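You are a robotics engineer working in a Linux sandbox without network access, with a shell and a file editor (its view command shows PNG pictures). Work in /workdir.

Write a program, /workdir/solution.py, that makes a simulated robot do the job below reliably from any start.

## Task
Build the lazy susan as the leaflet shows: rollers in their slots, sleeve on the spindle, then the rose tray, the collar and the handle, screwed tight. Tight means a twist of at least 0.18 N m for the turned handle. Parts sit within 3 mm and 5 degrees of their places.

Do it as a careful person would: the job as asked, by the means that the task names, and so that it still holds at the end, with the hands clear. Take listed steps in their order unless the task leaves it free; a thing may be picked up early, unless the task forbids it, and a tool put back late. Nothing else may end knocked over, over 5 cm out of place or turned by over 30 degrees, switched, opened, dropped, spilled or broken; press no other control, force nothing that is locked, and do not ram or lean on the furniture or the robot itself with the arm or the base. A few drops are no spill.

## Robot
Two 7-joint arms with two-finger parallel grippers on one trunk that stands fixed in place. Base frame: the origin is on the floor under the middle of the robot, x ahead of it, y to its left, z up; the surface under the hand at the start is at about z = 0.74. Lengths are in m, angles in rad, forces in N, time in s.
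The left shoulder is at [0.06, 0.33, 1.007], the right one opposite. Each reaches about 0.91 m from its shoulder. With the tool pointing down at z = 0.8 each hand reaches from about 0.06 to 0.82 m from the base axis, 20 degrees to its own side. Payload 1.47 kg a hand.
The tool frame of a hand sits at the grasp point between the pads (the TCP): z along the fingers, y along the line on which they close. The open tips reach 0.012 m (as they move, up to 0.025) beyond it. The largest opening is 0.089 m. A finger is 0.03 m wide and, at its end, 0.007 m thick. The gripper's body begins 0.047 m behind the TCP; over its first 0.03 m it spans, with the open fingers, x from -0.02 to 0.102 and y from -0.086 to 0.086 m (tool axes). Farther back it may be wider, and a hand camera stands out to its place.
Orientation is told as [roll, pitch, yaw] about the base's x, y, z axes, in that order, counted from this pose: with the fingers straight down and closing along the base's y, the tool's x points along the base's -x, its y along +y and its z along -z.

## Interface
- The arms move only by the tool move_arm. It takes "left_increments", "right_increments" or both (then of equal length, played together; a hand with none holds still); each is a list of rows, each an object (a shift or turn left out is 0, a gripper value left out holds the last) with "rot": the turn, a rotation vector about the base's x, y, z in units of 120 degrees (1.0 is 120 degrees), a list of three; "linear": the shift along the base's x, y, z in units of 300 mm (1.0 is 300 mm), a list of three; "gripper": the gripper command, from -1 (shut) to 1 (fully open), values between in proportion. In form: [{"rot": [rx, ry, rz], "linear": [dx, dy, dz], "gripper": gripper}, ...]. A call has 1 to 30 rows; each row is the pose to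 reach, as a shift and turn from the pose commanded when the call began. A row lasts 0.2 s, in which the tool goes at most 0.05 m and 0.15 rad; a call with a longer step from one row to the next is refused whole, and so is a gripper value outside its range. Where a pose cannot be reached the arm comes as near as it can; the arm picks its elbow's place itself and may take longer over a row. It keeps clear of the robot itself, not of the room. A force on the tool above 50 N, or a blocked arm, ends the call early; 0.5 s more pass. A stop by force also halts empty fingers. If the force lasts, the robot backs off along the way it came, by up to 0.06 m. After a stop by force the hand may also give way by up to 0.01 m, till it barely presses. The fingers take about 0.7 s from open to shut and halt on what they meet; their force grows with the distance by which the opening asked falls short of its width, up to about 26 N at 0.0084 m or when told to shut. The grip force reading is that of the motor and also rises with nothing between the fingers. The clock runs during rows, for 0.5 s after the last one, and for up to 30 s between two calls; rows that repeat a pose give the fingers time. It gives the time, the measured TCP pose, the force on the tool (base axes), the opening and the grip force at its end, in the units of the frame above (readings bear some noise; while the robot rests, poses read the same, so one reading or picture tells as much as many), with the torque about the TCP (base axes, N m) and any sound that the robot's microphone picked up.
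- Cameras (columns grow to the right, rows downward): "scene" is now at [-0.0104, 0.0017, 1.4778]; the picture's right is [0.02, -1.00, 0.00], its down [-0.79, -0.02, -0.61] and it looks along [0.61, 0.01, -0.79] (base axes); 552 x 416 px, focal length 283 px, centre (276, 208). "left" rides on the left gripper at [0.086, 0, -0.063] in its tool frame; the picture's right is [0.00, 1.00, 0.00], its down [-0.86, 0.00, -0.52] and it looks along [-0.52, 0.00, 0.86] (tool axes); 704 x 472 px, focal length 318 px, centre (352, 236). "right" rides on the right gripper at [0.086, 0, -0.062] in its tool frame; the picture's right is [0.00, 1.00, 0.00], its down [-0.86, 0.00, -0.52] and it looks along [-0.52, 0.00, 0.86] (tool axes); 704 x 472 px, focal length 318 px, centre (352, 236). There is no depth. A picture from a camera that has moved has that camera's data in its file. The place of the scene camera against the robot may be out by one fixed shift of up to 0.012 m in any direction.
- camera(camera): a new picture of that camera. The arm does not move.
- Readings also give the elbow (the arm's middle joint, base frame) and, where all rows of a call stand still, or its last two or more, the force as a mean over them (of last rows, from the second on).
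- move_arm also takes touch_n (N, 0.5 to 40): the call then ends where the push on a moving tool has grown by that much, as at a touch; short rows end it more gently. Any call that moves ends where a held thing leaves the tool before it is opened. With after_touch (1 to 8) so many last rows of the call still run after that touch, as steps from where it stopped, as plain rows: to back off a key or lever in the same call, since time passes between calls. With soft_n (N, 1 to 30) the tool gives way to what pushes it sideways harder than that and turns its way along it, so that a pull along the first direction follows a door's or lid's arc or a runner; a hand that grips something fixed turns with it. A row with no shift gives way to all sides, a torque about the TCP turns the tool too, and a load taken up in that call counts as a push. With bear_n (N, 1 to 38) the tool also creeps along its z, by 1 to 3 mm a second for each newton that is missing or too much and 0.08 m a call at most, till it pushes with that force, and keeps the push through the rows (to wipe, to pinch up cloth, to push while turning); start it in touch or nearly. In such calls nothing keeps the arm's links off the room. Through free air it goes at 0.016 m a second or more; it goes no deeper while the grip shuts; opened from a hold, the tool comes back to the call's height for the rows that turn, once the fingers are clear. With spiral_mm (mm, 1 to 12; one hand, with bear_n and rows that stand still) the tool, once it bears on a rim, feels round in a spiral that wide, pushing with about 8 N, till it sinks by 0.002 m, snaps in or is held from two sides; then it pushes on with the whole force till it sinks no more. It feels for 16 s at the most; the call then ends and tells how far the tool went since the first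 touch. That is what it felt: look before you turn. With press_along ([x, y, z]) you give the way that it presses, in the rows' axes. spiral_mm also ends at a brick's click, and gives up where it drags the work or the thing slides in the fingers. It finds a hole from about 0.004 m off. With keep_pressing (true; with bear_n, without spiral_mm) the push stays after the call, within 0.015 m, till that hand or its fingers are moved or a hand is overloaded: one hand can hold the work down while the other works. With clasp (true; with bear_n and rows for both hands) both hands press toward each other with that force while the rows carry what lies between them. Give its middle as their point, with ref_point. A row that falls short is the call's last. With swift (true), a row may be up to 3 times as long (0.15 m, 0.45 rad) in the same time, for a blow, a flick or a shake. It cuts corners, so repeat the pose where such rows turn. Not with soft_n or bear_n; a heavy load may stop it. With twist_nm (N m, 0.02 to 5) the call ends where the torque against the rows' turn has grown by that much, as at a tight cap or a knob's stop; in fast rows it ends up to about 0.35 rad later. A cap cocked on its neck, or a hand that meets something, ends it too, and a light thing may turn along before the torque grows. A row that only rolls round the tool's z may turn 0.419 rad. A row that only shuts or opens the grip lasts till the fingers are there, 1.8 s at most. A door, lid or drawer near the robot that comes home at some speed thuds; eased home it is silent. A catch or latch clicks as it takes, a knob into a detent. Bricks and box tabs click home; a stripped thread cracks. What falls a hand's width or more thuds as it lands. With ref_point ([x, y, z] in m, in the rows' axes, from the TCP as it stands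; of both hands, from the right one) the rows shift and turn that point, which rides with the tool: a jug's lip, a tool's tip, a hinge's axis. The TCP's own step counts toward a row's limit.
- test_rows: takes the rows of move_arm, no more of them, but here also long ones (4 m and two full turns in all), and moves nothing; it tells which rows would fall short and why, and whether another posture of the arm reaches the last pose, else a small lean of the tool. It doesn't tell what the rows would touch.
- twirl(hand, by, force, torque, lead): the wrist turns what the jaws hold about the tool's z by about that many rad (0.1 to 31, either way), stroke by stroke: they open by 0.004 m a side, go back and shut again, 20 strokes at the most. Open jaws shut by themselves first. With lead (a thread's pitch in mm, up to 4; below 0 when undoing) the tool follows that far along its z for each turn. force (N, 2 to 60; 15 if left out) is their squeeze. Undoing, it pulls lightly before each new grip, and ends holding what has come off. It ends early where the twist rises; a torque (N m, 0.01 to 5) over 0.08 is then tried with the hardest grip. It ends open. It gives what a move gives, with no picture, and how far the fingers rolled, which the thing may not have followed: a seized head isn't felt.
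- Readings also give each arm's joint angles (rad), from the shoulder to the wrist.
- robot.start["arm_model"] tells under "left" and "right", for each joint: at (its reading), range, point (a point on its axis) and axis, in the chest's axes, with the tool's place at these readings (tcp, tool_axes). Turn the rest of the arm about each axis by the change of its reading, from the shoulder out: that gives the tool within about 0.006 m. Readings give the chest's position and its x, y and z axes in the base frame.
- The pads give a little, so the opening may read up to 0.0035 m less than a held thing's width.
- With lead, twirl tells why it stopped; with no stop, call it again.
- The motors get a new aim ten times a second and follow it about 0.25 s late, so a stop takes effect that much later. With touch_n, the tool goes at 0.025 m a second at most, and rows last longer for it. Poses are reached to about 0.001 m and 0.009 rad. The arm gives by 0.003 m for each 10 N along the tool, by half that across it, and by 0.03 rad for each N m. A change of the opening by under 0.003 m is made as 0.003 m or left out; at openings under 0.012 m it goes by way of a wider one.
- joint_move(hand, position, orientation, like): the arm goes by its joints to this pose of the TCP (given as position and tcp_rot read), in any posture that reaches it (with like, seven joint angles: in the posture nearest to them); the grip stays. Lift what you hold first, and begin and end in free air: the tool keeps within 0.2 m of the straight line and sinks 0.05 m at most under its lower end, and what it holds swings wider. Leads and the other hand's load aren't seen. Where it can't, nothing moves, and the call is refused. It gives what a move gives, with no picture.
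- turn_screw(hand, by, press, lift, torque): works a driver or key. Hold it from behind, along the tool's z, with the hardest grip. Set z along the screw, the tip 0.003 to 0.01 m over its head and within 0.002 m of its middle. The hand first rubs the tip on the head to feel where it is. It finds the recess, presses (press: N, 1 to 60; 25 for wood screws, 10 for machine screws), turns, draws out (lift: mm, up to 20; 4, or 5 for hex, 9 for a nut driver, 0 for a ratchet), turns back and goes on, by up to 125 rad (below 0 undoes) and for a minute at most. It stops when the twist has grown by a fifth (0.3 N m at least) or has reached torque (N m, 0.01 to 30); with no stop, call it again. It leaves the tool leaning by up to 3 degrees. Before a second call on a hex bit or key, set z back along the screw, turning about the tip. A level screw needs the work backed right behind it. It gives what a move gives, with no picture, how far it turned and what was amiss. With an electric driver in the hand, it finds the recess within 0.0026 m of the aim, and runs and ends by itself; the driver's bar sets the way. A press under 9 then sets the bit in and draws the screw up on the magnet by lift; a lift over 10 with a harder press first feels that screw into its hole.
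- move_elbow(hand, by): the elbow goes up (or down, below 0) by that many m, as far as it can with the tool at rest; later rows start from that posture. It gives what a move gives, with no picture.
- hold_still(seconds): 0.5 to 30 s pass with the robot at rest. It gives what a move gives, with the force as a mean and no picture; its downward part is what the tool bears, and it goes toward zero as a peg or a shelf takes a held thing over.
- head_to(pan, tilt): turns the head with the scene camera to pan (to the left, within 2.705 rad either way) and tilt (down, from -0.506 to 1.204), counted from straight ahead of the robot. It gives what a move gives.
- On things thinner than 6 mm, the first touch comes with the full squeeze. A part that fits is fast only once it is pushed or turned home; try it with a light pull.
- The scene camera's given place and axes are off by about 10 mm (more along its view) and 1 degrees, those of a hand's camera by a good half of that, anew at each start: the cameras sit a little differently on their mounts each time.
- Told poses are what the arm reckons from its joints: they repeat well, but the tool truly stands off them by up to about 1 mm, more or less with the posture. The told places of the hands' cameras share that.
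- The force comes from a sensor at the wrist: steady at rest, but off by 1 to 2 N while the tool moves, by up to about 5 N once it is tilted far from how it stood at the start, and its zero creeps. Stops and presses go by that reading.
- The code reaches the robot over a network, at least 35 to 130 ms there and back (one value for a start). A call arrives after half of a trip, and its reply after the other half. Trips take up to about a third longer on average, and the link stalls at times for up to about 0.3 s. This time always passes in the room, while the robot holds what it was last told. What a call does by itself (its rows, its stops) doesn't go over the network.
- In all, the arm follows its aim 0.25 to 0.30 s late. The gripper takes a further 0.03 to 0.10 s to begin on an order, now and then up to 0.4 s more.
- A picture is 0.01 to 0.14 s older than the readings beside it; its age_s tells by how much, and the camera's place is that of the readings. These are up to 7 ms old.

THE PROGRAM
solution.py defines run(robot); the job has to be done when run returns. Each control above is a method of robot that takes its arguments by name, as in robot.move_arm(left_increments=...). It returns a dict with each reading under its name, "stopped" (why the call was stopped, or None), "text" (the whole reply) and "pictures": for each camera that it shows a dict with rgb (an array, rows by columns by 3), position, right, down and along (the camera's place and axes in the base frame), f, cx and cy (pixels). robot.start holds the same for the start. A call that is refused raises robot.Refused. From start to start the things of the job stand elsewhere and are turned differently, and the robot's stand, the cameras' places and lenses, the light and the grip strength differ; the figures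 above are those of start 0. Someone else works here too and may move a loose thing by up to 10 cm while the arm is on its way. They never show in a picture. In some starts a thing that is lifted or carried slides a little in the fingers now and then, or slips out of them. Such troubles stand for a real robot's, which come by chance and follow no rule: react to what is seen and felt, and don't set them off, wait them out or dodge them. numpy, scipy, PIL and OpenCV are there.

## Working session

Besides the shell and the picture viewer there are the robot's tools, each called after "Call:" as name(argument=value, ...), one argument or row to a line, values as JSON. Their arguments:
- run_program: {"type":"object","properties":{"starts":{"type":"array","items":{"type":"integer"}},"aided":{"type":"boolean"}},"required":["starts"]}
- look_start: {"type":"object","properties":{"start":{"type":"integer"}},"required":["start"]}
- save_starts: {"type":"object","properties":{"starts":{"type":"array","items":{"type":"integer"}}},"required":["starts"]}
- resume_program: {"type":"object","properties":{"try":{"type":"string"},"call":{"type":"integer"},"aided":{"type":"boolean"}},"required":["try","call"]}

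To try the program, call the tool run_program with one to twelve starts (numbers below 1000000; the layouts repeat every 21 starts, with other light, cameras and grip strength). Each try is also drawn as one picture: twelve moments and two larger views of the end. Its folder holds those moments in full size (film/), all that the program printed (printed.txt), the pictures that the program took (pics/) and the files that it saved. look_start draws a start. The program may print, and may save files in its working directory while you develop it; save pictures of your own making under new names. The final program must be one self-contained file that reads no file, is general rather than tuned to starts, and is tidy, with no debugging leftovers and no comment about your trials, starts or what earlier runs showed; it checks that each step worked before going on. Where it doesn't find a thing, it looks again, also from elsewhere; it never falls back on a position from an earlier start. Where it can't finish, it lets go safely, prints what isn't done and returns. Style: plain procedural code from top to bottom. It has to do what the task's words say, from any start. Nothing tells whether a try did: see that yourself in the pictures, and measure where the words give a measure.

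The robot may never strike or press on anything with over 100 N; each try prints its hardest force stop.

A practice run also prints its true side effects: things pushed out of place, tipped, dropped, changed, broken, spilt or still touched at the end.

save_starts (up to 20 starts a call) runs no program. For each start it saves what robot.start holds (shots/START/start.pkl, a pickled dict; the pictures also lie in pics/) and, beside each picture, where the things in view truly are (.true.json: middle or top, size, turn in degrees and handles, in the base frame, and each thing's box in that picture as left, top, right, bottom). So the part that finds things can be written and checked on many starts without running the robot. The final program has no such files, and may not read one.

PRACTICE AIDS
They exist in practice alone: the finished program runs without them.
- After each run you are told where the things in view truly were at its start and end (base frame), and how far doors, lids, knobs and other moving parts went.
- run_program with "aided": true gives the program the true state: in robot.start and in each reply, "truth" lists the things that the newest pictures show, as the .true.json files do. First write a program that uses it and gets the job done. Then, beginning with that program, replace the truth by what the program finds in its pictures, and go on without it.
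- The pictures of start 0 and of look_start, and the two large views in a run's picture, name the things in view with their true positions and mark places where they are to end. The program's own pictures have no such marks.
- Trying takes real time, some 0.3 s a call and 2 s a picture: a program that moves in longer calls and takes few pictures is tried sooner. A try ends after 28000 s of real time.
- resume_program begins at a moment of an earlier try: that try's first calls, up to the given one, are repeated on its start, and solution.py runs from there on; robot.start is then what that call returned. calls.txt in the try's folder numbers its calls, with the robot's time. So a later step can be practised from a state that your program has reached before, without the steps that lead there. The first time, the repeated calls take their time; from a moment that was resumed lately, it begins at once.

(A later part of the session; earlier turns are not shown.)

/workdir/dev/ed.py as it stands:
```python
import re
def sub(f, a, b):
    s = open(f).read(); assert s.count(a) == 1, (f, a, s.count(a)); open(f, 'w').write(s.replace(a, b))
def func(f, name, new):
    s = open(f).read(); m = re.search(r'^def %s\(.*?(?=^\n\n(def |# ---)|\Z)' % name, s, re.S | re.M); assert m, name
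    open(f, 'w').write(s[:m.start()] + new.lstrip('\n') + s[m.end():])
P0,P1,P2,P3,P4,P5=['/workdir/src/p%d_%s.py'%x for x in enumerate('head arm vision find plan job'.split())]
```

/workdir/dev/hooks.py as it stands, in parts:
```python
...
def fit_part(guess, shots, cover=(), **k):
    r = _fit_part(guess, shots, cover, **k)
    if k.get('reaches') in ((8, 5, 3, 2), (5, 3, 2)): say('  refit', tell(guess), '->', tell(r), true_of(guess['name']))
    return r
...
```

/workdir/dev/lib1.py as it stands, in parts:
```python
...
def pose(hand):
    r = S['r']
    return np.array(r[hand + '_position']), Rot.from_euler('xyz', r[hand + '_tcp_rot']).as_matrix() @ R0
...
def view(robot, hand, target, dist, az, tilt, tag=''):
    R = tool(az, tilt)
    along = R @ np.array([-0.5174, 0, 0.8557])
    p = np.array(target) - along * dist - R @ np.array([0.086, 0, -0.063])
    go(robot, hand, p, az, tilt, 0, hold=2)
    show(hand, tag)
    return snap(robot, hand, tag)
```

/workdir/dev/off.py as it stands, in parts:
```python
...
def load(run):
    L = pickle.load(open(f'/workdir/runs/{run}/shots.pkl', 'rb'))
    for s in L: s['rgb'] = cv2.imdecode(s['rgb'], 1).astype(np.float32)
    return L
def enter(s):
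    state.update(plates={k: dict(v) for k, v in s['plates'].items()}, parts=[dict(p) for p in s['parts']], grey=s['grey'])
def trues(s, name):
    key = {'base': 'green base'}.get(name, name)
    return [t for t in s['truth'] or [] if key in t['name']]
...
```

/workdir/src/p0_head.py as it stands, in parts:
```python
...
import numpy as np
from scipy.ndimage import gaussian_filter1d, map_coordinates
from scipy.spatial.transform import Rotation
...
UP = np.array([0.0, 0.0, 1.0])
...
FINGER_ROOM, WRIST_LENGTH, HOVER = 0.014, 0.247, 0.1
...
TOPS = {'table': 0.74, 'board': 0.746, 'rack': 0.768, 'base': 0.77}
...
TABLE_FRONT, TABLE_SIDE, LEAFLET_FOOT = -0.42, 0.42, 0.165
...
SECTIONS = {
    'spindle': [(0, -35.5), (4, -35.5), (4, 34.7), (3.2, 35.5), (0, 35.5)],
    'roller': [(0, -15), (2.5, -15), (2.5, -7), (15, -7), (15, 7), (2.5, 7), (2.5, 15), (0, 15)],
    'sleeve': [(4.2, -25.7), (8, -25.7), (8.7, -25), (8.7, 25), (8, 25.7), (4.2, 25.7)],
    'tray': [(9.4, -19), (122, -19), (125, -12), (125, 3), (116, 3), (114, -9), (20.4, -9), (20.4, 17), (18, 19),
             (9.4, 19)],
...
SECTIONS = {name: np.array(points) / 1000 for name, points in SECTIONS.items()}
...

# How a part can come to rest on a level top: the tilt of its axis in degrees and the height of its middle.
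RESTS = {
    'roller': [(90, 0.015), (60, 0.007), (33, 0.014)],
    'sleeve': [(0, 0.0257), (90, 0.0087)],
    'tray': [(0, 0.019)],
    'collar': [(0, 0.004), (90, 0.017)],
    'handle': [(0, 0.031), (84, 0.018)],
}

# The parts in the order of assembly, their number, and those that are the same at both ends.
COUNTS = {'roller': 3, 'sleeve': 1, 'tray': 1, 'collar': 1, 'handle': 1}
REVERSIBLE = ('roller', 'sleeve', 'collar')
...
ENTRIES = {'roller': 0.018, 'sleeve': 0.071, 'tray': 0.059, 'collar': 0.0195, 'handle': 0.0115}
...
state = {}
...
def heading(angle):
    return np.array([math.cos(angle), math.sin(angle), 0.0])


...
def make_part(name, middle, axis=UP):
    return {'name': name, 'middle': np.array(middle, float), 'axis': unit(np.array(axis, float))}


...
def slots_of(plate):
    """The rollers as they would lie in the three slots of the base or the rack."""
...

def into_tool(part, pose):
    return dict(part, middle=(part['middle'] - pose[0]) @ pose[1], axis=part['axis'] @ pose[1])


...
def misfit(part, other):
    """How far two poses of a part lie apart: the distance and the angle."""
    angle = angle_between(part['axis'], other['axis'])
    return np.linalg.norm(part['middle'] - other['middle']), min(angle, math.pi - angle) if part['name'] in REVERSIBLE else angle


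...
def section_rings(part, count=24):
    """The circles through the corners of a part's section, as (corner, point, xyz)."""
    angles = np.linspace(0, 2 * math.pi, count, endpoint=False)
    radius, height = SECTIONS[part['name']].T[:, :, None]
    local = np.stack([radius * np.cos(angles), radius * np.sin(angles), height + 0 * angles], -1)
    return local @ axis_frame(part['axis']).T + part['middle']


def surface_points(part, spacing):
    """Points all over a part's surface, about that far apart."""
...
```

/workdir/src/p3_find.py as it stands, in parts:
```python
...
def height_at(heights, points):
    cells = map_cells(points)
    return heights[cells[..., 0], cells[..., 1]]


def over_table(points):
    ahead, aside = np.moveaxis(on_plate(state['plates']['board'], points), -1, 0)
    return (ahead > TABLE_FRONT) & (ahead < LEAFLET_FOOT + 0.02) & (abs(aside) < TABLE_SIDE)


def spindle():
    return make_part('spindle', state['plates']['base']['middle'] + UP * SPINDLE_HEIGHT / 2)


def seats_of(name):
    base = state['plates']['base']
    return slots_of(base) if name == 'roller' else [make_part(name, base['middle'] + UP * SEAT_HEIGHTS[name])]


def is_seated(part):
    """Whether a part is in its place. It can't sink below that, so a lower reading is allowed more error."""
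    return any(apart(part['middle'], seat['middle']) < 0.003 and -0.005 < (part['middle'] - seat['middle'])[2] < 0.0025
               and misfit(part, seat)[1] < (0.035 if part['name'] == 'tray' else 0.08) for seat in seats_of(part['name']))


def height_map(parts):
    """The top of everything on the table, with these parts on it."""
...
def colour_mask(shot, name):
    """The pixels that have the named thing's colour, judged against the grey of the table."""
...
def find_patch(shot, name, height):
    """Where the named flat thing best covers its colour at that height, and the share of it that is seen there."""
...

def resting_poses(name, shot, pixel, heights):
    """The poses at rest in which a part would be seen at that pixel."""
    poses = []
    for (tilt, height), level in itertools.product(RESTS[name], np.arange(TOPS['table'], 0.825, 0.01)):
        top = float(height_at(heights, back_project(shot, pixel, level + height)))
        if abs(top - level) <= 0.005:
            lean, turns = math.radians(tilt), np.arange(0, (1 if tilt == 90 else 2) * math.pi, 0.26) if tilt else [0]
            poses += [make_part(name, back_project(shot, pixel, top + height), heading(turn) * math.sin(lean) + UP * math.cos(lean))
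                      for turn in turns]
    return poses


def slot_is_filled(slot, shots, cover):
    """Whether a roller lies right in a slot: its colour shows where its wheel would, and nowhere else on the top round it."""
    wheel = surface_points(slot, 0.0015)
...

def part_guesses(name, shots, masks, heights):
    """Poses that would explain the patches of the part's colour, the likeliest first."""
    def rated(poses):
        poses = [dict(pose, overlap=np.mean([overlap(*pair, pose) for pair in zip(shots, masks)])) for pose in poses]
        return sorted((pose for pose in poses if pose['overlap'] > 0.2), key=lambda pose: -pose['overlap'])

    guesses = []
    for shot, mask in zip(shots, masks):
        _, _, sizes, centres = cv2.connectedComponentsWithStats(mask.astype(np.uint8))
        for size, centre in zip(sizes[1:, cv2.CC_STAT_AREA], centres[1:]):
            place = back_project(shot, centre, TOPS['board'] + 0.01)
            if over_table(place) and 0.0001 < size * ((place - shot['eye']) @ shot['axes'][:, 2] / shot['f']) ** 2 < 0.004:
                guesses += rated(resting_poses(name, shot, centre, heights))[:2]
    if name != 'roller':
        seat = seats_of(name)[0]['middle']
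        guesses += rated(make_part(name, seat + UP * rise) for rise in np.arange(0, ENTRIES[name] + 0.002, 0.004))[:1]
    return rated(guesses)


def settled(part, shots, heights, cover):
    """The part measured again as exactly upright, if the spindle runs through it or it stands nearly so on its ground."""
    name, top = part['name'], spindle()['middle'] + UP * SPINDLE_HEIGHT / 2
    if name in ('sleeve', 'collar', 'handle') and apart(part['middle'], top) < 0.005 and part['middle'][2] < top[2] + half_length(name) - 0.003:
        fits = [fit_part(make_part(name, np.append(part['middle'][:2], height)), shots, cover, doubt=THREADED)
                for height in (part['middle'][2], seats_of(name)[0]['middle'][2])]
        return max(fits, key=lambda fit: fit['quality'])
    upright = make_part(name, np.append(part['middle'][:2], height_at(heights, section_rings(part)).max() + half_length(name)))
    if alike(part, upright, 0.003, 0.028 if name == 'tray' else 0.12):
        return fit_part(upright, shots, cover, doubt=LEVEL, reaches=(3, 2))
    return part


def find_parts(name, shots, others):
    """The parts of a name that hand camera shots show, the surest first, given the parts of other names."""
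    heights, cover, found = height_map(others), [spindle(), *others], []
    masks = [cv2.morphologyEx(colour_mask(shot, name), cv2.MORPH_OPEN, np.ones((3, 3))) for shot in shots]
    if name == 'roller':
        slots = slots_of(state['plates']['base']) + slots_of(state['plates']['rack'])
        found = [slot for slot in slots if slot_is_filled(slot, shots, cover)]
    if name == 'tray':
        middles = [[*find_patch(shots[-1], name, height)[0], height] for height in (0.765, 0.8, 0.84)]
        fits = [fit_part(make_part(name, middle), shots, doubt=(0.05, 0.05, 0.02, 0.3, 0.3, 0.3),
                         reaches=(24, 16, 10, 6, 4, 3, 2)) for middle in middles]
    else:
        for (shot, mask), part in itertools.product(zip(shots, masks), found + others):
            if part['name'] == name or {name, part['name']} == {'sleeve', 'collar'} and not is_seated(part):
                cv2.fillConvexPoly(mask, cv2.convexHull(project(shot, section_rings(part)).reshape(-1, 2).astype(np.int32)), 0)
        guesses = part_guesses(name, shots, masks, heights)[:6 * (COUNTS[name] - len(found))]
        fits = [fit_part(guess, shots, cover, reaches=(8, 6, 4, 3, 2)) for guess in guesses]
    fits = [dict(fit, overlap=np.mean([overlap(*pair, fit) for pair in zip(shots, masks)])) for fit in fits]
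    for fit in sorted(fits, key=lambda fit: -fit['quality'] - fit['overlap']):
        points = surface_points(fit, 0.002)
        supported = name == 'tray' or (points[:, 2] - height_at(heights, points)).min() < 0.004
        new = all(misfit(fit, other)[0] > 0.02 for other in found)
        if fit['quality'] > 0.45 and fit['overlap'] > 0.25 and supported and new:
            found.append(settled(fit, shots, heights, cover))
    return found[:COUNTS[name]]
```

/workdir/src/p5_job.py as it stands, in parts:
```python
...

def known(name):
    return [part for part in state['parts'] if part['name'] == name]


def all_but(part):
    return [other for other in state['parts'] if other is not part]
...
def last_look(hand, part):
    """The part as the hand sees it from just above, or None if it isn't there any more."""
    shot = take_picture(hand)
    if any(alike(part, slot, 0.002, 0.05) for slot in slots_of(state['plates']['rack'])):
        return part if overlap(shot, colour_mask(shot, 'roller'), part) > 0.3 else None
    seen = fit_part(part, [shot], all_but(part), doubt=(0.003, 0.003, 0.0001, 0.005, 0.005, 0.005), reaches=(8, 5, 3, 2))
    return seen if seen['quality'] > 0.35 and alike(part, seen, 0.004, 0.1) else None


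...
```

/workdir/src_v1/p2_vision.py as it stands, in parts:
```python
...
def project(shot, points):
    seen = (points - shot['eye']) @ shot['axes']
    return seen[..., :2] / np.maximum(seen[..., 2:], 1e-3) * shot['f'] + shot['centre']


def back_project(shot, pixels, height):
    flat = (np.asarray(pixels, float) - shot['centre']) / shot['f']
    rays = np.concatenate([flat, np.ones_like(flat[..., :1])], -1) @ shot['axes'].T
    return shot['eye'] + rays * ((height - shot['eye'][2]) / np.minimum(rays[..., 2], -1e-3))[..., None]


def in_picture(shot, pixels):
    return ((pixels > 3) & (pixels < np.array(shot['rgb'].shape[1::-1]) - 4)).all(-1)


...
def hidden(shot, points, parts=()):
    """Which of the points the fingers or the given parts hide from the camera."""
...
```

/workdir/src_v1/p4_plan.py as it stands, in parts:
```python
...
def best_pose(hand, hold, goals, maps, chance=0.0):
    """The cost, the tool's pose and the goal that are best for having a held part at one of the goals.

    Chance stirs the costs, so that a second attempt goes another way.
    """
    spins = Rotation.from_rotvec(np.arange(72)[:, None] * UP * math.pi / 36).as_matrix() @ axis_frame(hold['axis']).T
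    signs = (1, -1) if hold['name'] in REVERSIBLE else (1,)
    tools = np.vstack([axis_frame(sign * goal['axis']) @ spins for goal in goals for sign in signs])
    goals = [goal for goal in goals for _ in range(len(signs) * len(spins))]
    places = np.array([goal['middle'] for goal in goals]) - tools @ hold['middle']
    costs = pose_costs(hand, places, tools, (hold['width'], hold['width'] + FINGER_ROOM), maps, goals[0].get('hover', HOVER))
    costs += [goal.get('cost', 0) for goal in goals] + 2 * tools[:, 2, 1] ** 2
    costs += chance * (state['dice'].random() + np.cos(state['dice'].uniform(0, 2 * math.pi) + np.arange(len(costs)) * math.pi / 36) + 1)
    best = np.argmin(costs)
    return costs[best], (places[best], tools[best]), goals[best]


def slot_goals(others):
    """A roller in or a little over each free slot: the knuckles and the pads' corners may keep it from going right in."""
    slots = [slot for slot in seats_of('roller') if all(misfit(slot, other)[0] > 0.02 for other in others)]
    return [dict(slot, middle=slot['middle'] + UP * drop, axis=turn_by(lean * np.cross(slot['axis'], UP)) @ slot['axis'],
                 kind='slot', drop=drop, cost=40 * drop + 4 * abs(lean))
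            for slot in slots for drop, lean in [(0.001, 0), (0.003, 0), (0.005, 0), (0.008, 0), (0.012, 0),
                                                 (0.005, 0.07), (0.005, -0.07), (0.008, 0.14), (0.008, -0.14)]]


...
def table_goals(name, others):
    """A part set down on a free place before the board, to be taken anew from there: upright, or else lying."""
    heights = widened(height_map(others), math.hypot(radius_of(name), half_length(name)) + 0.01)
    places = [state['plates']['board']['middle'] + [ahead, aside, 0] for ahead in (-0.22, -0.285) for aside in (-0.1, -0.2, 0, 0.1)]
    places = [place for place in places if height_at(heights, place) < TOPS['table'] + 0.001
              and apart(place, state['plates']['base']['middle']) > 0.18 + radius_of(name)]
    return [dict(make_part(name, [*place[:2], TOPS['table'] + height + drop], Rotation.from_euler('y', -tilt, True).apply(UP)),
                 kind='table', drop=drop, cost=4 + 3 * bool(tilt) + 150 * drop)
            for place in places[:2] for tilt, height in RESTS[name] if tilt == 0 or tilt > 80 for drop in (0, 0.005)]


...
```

View /workdir/v/a.png

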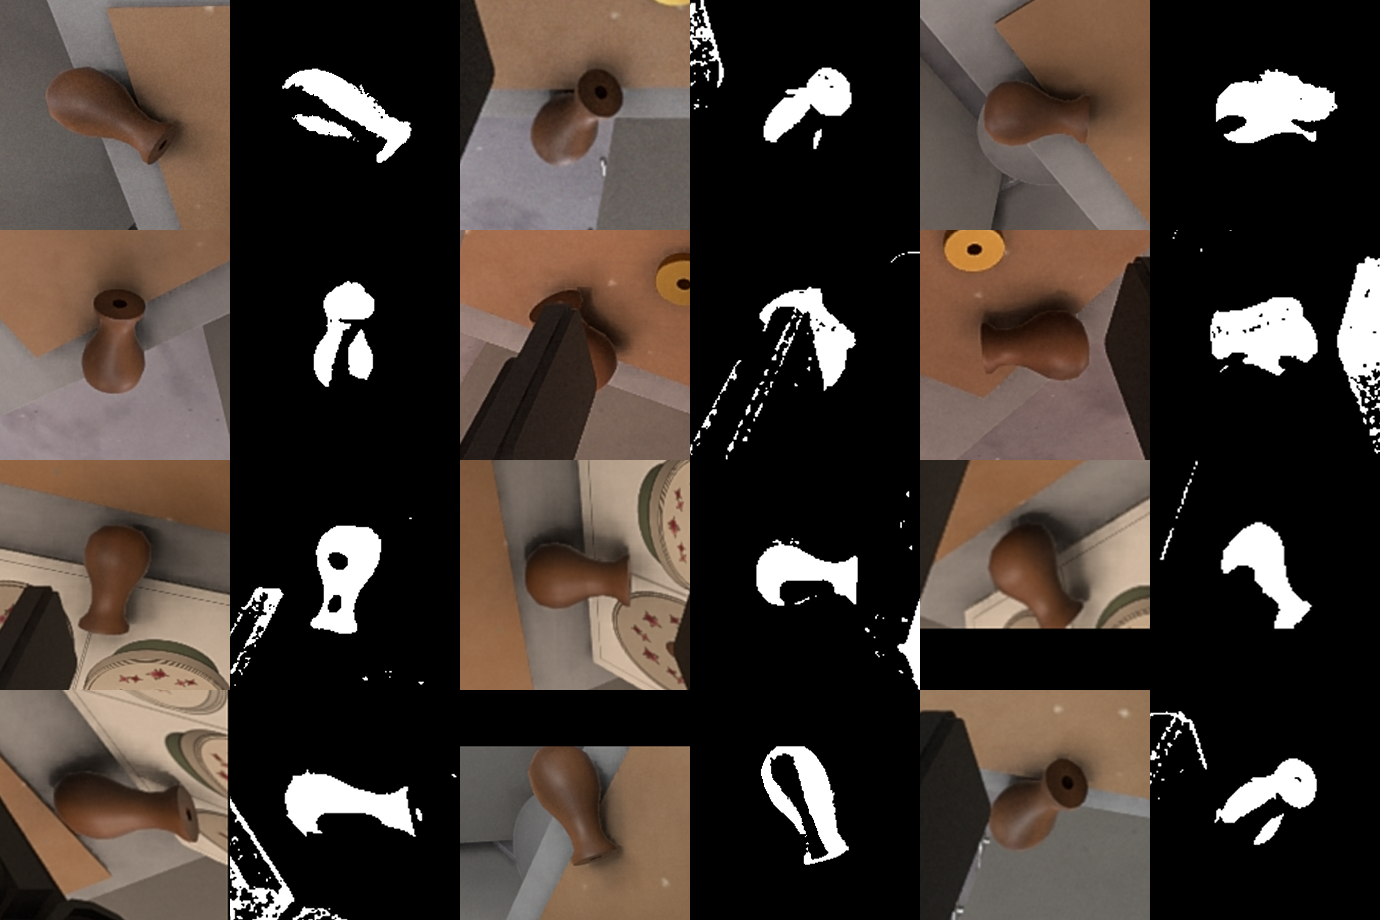

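```bash
cd /workdir && cat > /tmp/e.py <<'E'
exec(open('/workdir/dev/ed.py').read())
sub(P0,"from scipy.ndimage import gaussian_filter1d, map_coordinates","from scipy.ndimage import gaussian_filter1d, map_coordinates, maximum_filter1d")
sub(P0,'''# How a part can come to rest on a level top: the tilt of its axis in degrees and the height of its middle.
RESTS = {
    'roller': [(90, 0.015), (60, 0.007), (33, 0.014)],
    'sleeve': [(0, 0.0257), (90, 0.0087)],
    'tray': [(0, 0.019)],
    'collar': [(0, 0.004), (90, 0.017)],
    'handle': [(0, 0.031), (84, 0.018)],
}
''','''# How a part can be set down on a level top: the tilt of its axis in degrees.
RESTS = {'roller': [90], 'sleeve': [0, 90], 'tray': [0], 'collar': [0, 90], 'handle': [0, 84]}
''')
sub(P0,'''def into_tool(part, pose):''','''def resting_part(name, place, tilt, bearing):
    """A part that rests on a level top at that place, its axis tilted toward the bearing."""
    height = (SECTIONS[name] @ [math.sin(tilt), -math.cos(tilt)]).max()
    return make_part(name, place + height * UP, heading(bearing) * math.sin(tilt) + UP * math.cos(tilt))


def into_tool(part, pose):''')
sub(P4,'''    return [dict(make_part(name, [*place[:2], TOPS['table'] + height + drop], Rotation.from_euler('y', -tilt, True).apply(UP)),
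                 kind='table', drop=drop, cost=4 + 3 * bool(tilt) + 150 * drop)
            for place in places[:2] for tilt, height in RESTS[name] if tilt == 0 or tilt > 80 for drop in (0, 0.005)]''',
'''    return [dict(resting_part(name, np.append(place[:2], TOPS['table'] + drop), math.radians(tilt), math.pi),
                 kind='table', drop=drop, hover=0.03, cost=4 + 3 * bool(tilt) + 150 * drop)
            for place in places[:2] for tilt in RESTS[name] for drop in (0, 0.005)]''')
sub(P4,"kind='slot', drop=drop, cost=","kind='slot', drop=drop, hover=0.035, cost=")
sub(P4,"maps, goals[0].get('hover', HOVER))","maps, min(HOVER, goals[0].get('hover', HOVER) + 0.03))")

# ---- finder
func(P3,'overlap','''
def part_mask(shot, name):
    """Where a shot has the part's colour (1), another one (0), or the fingers (-1); specks and glints are smoothed over."""
    rows, columns = shot['rgb'].shape[:2]
    grid = np.mgrid[2:columns:4, 2:rows:4].T
    far = shot['eye'] + np.dstack([(grid - shot['centre']) / shot['f'], np.ones(grid.shape[:2])]) @ shot['axes'].T
    fingers = cv2.dilate(hidden(shot, far.reshape(-1, 3)).reshape(grid.shape[:2]).astype(np.uint8), np.ones((3, 3)))
    fingers = cv2.resize(fingers, (columns, rows), interpolation=cv2.INTER_NEAREST) > 0
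    mask = cv2.morphologyEx(colour_mask(shot, name) * ~fingers, cv2.MORPH_OPEN, np.ones((3, 3)))
    gap = 13 if name == 'handle' else 5
    return np.where(fingers, -1, cv2.morphologyEx(mask, cv2.MORPH_CLOSE, cv2.getStructuringElement(cv2.MORPH_ELLIPSE, (gap, gap))))


def overlap(part, shots, masks):
    """How well the part's silhouettes cover patches of the masks, from 0 to 1, and how many shots' worth of it is in view."""
    rings, shared, joined, views = section_rings(part, 16), 0.0, 1.0, 0.0
    for shot, mask in zip(shots, masks):
        pixels = np.round(project(shot, rings)).astype(np.int32)
        low, high = np.maximum(pixels.min((0, 1)) - 8, 0), np.maximum(pixels.max((0, 1)) + 8, 0)
        window = mask[low[1]:high[1], low[0]:high[0]]
        if window.size:
            drawn = np.zeros(window.shape, np.uint8)
            for pair in zip(pixels, pixels[1:]):
                cv2.fillConvexPoly(drawn, cv2.convexHull(np.vstack(pair) - low), 1)
            seen, patch = (drawn > 0) & (window >= 0), (window > 0) & (cv2.dilate(drawn, np.ones((13, 13))) > 0)
            shared, joined = shared + (seen & patch).sum(), joined + (seen | patch).sum()
            views += seen.sum() / max(drawn.sum(), 1) * in_picture(shot, pixels).mean()
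    return shared / joined, views


def rated(part, shots, masks):
    """The part with a score for how well it explains the shots: by its edges, by its colour and by being in view."""
    share, views = overlap(part, shots, masks)
    return dict(part, overlap=share, views=views, score=(part.get('quality', 0) + share) * min(1.0, 0.6 + 0.27 * views))
''')
func(P3,'resting_poses','''
def resting_poses(name, shot, pixel, heights):
    """Poses of every direction in which a part that rests on something would be seen at that pixel."""
    poses = []
    for tilt in np.radians(range(0, 91 if name in REVERSIBLE else 181, 30)):
        height = resting_part(name, np.zeros(3), tilt, 0.0)['middle'][2]
        for level in np.arange(TOPS['table'], 0.845, 0.01):
            top = float(height_at(heights, back_project(shot, pixel, level + height)))
            if abs(top - level) <= 0.005 or level == TOPS['table'] and top < 0.85:
                place = back_project(shot, pixel, min(top, level + 0.006) + height) - height * UP
                poses += [resting_part(name, place, tilt, bearing)
                          for bearing in np.linspace(0, 2 * math.pi, 1 + round(15 * math.sin(tilt)), endpoint=False)]
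    return poses
''')
func(P3,'part_guesses','''
def part_guesses(name, shots, masks, heights):
    """Poses that would explain the patches of the part's colour, the likeliest first."""
    def likeliest(poses, count):
        poses = sorted((rated(pose, shots, masks) for pose in poses), key=lambda pose: -pose['score'])
        return [pose for pose in poses[:count] if pose['score'] > 0.15]

    guesses = known(name)
    if name == 'tray':
        guesses += [make_part(name, [*find_patch(shot, name, height)[0], height]) for shot in shots for height in (0.765, 0.8, 0.84)]
    for shot, mask in zip(shots, masks) if name != 'tray' else ():
        _, _, sizes, centres = cv2.connectedComponentsWithStats((mask > 0).astype(np.uint8))
        for size, centre in zip(sizes[1:, cv2.CC_STAT_AREA], centres[1:]):
            place = back_project(shot, centre, TOPS['board'] + 0.015)
            if over_table(place) and 0.0001 < size * ((place - shot['eye']) @ shot['axes'][:, 2] / shot['f']) ** 2 < 0.005:
                guesses += likeliest(resting_poses(name, shot, centre, heights), 4)
    if name != 'roller':
        seat = seats_of(name)[0]['middle']
        guesses += likeliest([make_part(name, seat + UP * rise) for rise in np.arange(0, ENTRIES[name] + 0.002, 0.004)], 1)
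    return likeliest(guesses, 16)


def best_fit(guesses, shots, masks, cover):
    """The fit that scores best, starting from the guesses and then from shaken copies of the best so far."""
    name, best = guesses[0]['name'], {'score': -1.0}
    reaches, shift, turn = ((24, 16, 10, 6, 4, 3, 2), 0.008, 0.1) if name == 'tray' else ((10, 8, 6, 4, 3, 2), 0.002, 0.2)
    for _ in range(4):
        fits = [rated(fit_part(guess, shots, cover, reaches=reaches), shots, masks) for guess in guesses]
        fit = max(fits, key=lambda fit: fit['score'])
        if fit['score'] < max(best['score'] + 0.02, 0.5):
            return max(best, fit, key=lambda fit: fit['score'])
        best = fit
        guesses = [make_part(name, best['middle'] + state['dice'].normal(0, shift, 3), best['axis'] + state['dice'].normal(0, turn, 3))
                   for _ in range(8)]
    return best
''')
func(P3,'find_parts','''
def find_parts(name, shots, others):
    """The parts of a name that hand camera shots show, given the parts of other names. Doubtful ones are marked."""
    heights, cover, found = height_map(others), [spindle(), *others], []
    masks = [part_mask(shot, name) for shot in shots]
    if name == 'roller':
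        slots = slots_of(state['plates']['base']) + slots_of(state['plates']['rack'])
        found = [dict(slot, sure=True) for slot in slots if slot_is_filled(slot, shots, cover)]
    explained = found + [part for part in others if {name, part['name']} == {'sleeve', 'collar'} and not is_seated(part)]
    for _ in range(COUNTS[name] - len(found) + 1):
        for (shot, mask), part in itertools.product(zip(shots, masks), explained):
            cv2.fillConvexPoly(mask, cv2.convexHull(project(shot, section_rings(part)).reshape(-1, 2).astype(np.int32)), -1)
        guesses = len(found) < COUNTS[name] and part_guesses(name, shots, masks, heights)
        if not guesses:
            break
        fit = best_fit(guesses, shots, masks, cover + found)
        points = surface_points(fit, 0.002)
        supported = name == 'tray' or (points[:, 2] - height_at(heights, points)).min() < 0.005
        new = all(misfit(fit, other)[0] > 0.012 for other in found)
        if fit['score'] > 0.8 and supported and new and points[:, 2].min() > TOPS['table'] - 0.006:
            found.append(dict(settled(fit, shots, heights, cover), sure=fit['score'] > 1.1, score=fit['score']))
        explained = [fit]
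    return found
''')
sub(P3,"def spindle():","""def known(name):
    return [part for part in state['parts'] if part['name'] == name]


def spindle():""")
sub(P5,"""def known(name):
    return [part for part in state['parts'] if part['name'] == name]


""","")
sub(P3,"(ahead < LEAFLET_FOOT + 0.02) & (abs(aside) < TABLE_SIDE)","(ahead < LEAFLET_FOOT + 0.05) & (abs(aside) < TABLE_SIDE + 0.02)")
sub(P5,"overlap(shot, colour_mask(shot, 'roller'), part) > 0.3","overlap(part, [shot], [part_mask(shot, 'roller')])[0] > 0.2")
E
python3 /tmp/e.py; cat > dev/t9.py <<'E'
# replays find_parts on logged pairs: t9.py NAME|all runs...   (prints only the doubtful ones unless -v)
exec(open('/workdir/dev/off.py').read())
import re
from multiprocessing import Pool
verbose='-v' in sys.argv; args=[a for a in sys.argv[1:] if a!='-v']
def one(run):
    L=load(run); seen=set(); lines=[]; n=0; t0=time.time()
    for line in open(f'/workdir/runs/{run}/log.txt'):
        m=re.match(r'  found (\w+) pic (\d+)',line)
        if not m or m[0] in seen or args[0] not in ('all',m[1]): continue
        seen.add(m[0]); k=int(m[2]); name=m[1]
        shots=[s for s in L[k-1:k+1] if s['opening']>0.08 and s['camera']==L[k]['camera']]; enter(L[k])
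        if L[k+1:]: state['plates']=L[k+1]['plates']
        state['parts']=[p for p in state['parts'] if p['name']!=name or name=='tray']
        found=find_parts(name,shots,[p for p in state['parts'] if p['name']!=name]); tr=trues(L[k],name) or trues(L[k-1],name)
        out=[]; bad=False; n+=1
        def inview(t): return sum(bool(in_picture(s,project(s,np.array(t['centre']))) and not hidden(s,np.array([t['centre']]))[0] and np.linalg.norm(s['eye']-t['centre'])<0.4) for s in shots)
        for p in found:
            t=min(tr,key=lambda t:np.linalg.norm(t['centre']-p['middle'])) if tr else dict(centre=[0,0,0],tilt=0)
            e=(p['middle']-t['centre'])*1000; tl=math.degrees(math.acos(min(1,p['axis'][2]))); dt=abs(tl-t['tilt'])
            if name in REVERSIBLE: dt=min(dt,abs(180-tl-t['tilt']))
            if np.linalg.norm(e)>3.2 or dt>6 or not p['sure']:
                bad=True
            if bad or verbose: out.append('%s t%.0f/%d s%.2f v%d%s'%(e.round(0),tl,t['tilt'],p.get('score',0),inview(t),' SURE' if p['sure'] else ''))
        for t in tr:
            if inview(t)==2 and all(np.linalg.norm(t['centre']-p['middle'])>0.01 for p in found): bad=True; out.append('MISSED %s t%d'%(t['centre'],t['tilt']))
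        if bad or verbose: lines.append(' '.join([run,str(k),name,*out]))
    return lines+['%s: %d looks %.1fs each'%(run,n,(time.time()-t0)/max(n,1))]*(len(args)<4)
with Pool(2) as p:
    for lines in p.imap(one,[r.split('/')[-1] for r in args[1:]]):
        for l in lines: print(l,flush=True)
E
export OMP_NUM_THREADS=1 OPENBLAS_NUM_THREADS=1; time python3 dev/t9.py handle runs/015_start10 runs/015_start4
```

```text
015_start10 67 handle [-0.  2.  2.] t113/125 s1.29 v0 SURE
015_start10 93 handle [-33.  32.   7.] t117/125 s1.00 v0
015_start10 101 handle [ 3.  1. -2.] t128/125 s1.49 v1 SURE
015_start10 119 handle [  4. -10.  -3.] t108/125 s1.31 v0 SURE
015_start10 127 handle [-25.  10.   4.] t129/125 s1.02 v0
015_start10 129 handle [0. 2. 2.] t112/125 s1.27 v0 SURE
015_start10 131 handle [-24.  33.   8.] t119/125 s0.83 v0
015_start10 133 handle [-292.  164.    4.] t91/125 s0.82 v0
015_start10 137 handle [-108.  345.    5.] t129/125 s0.91 v0
015_start10 139 handle [-110.  341.    3.] t104/125 s0.97 v0
015_start10: 59 looks 3.8s each
015_start4: 6 looks 2.8s each
real	3m48.739s
user	3m55.009s
sys	0m4.389s
```

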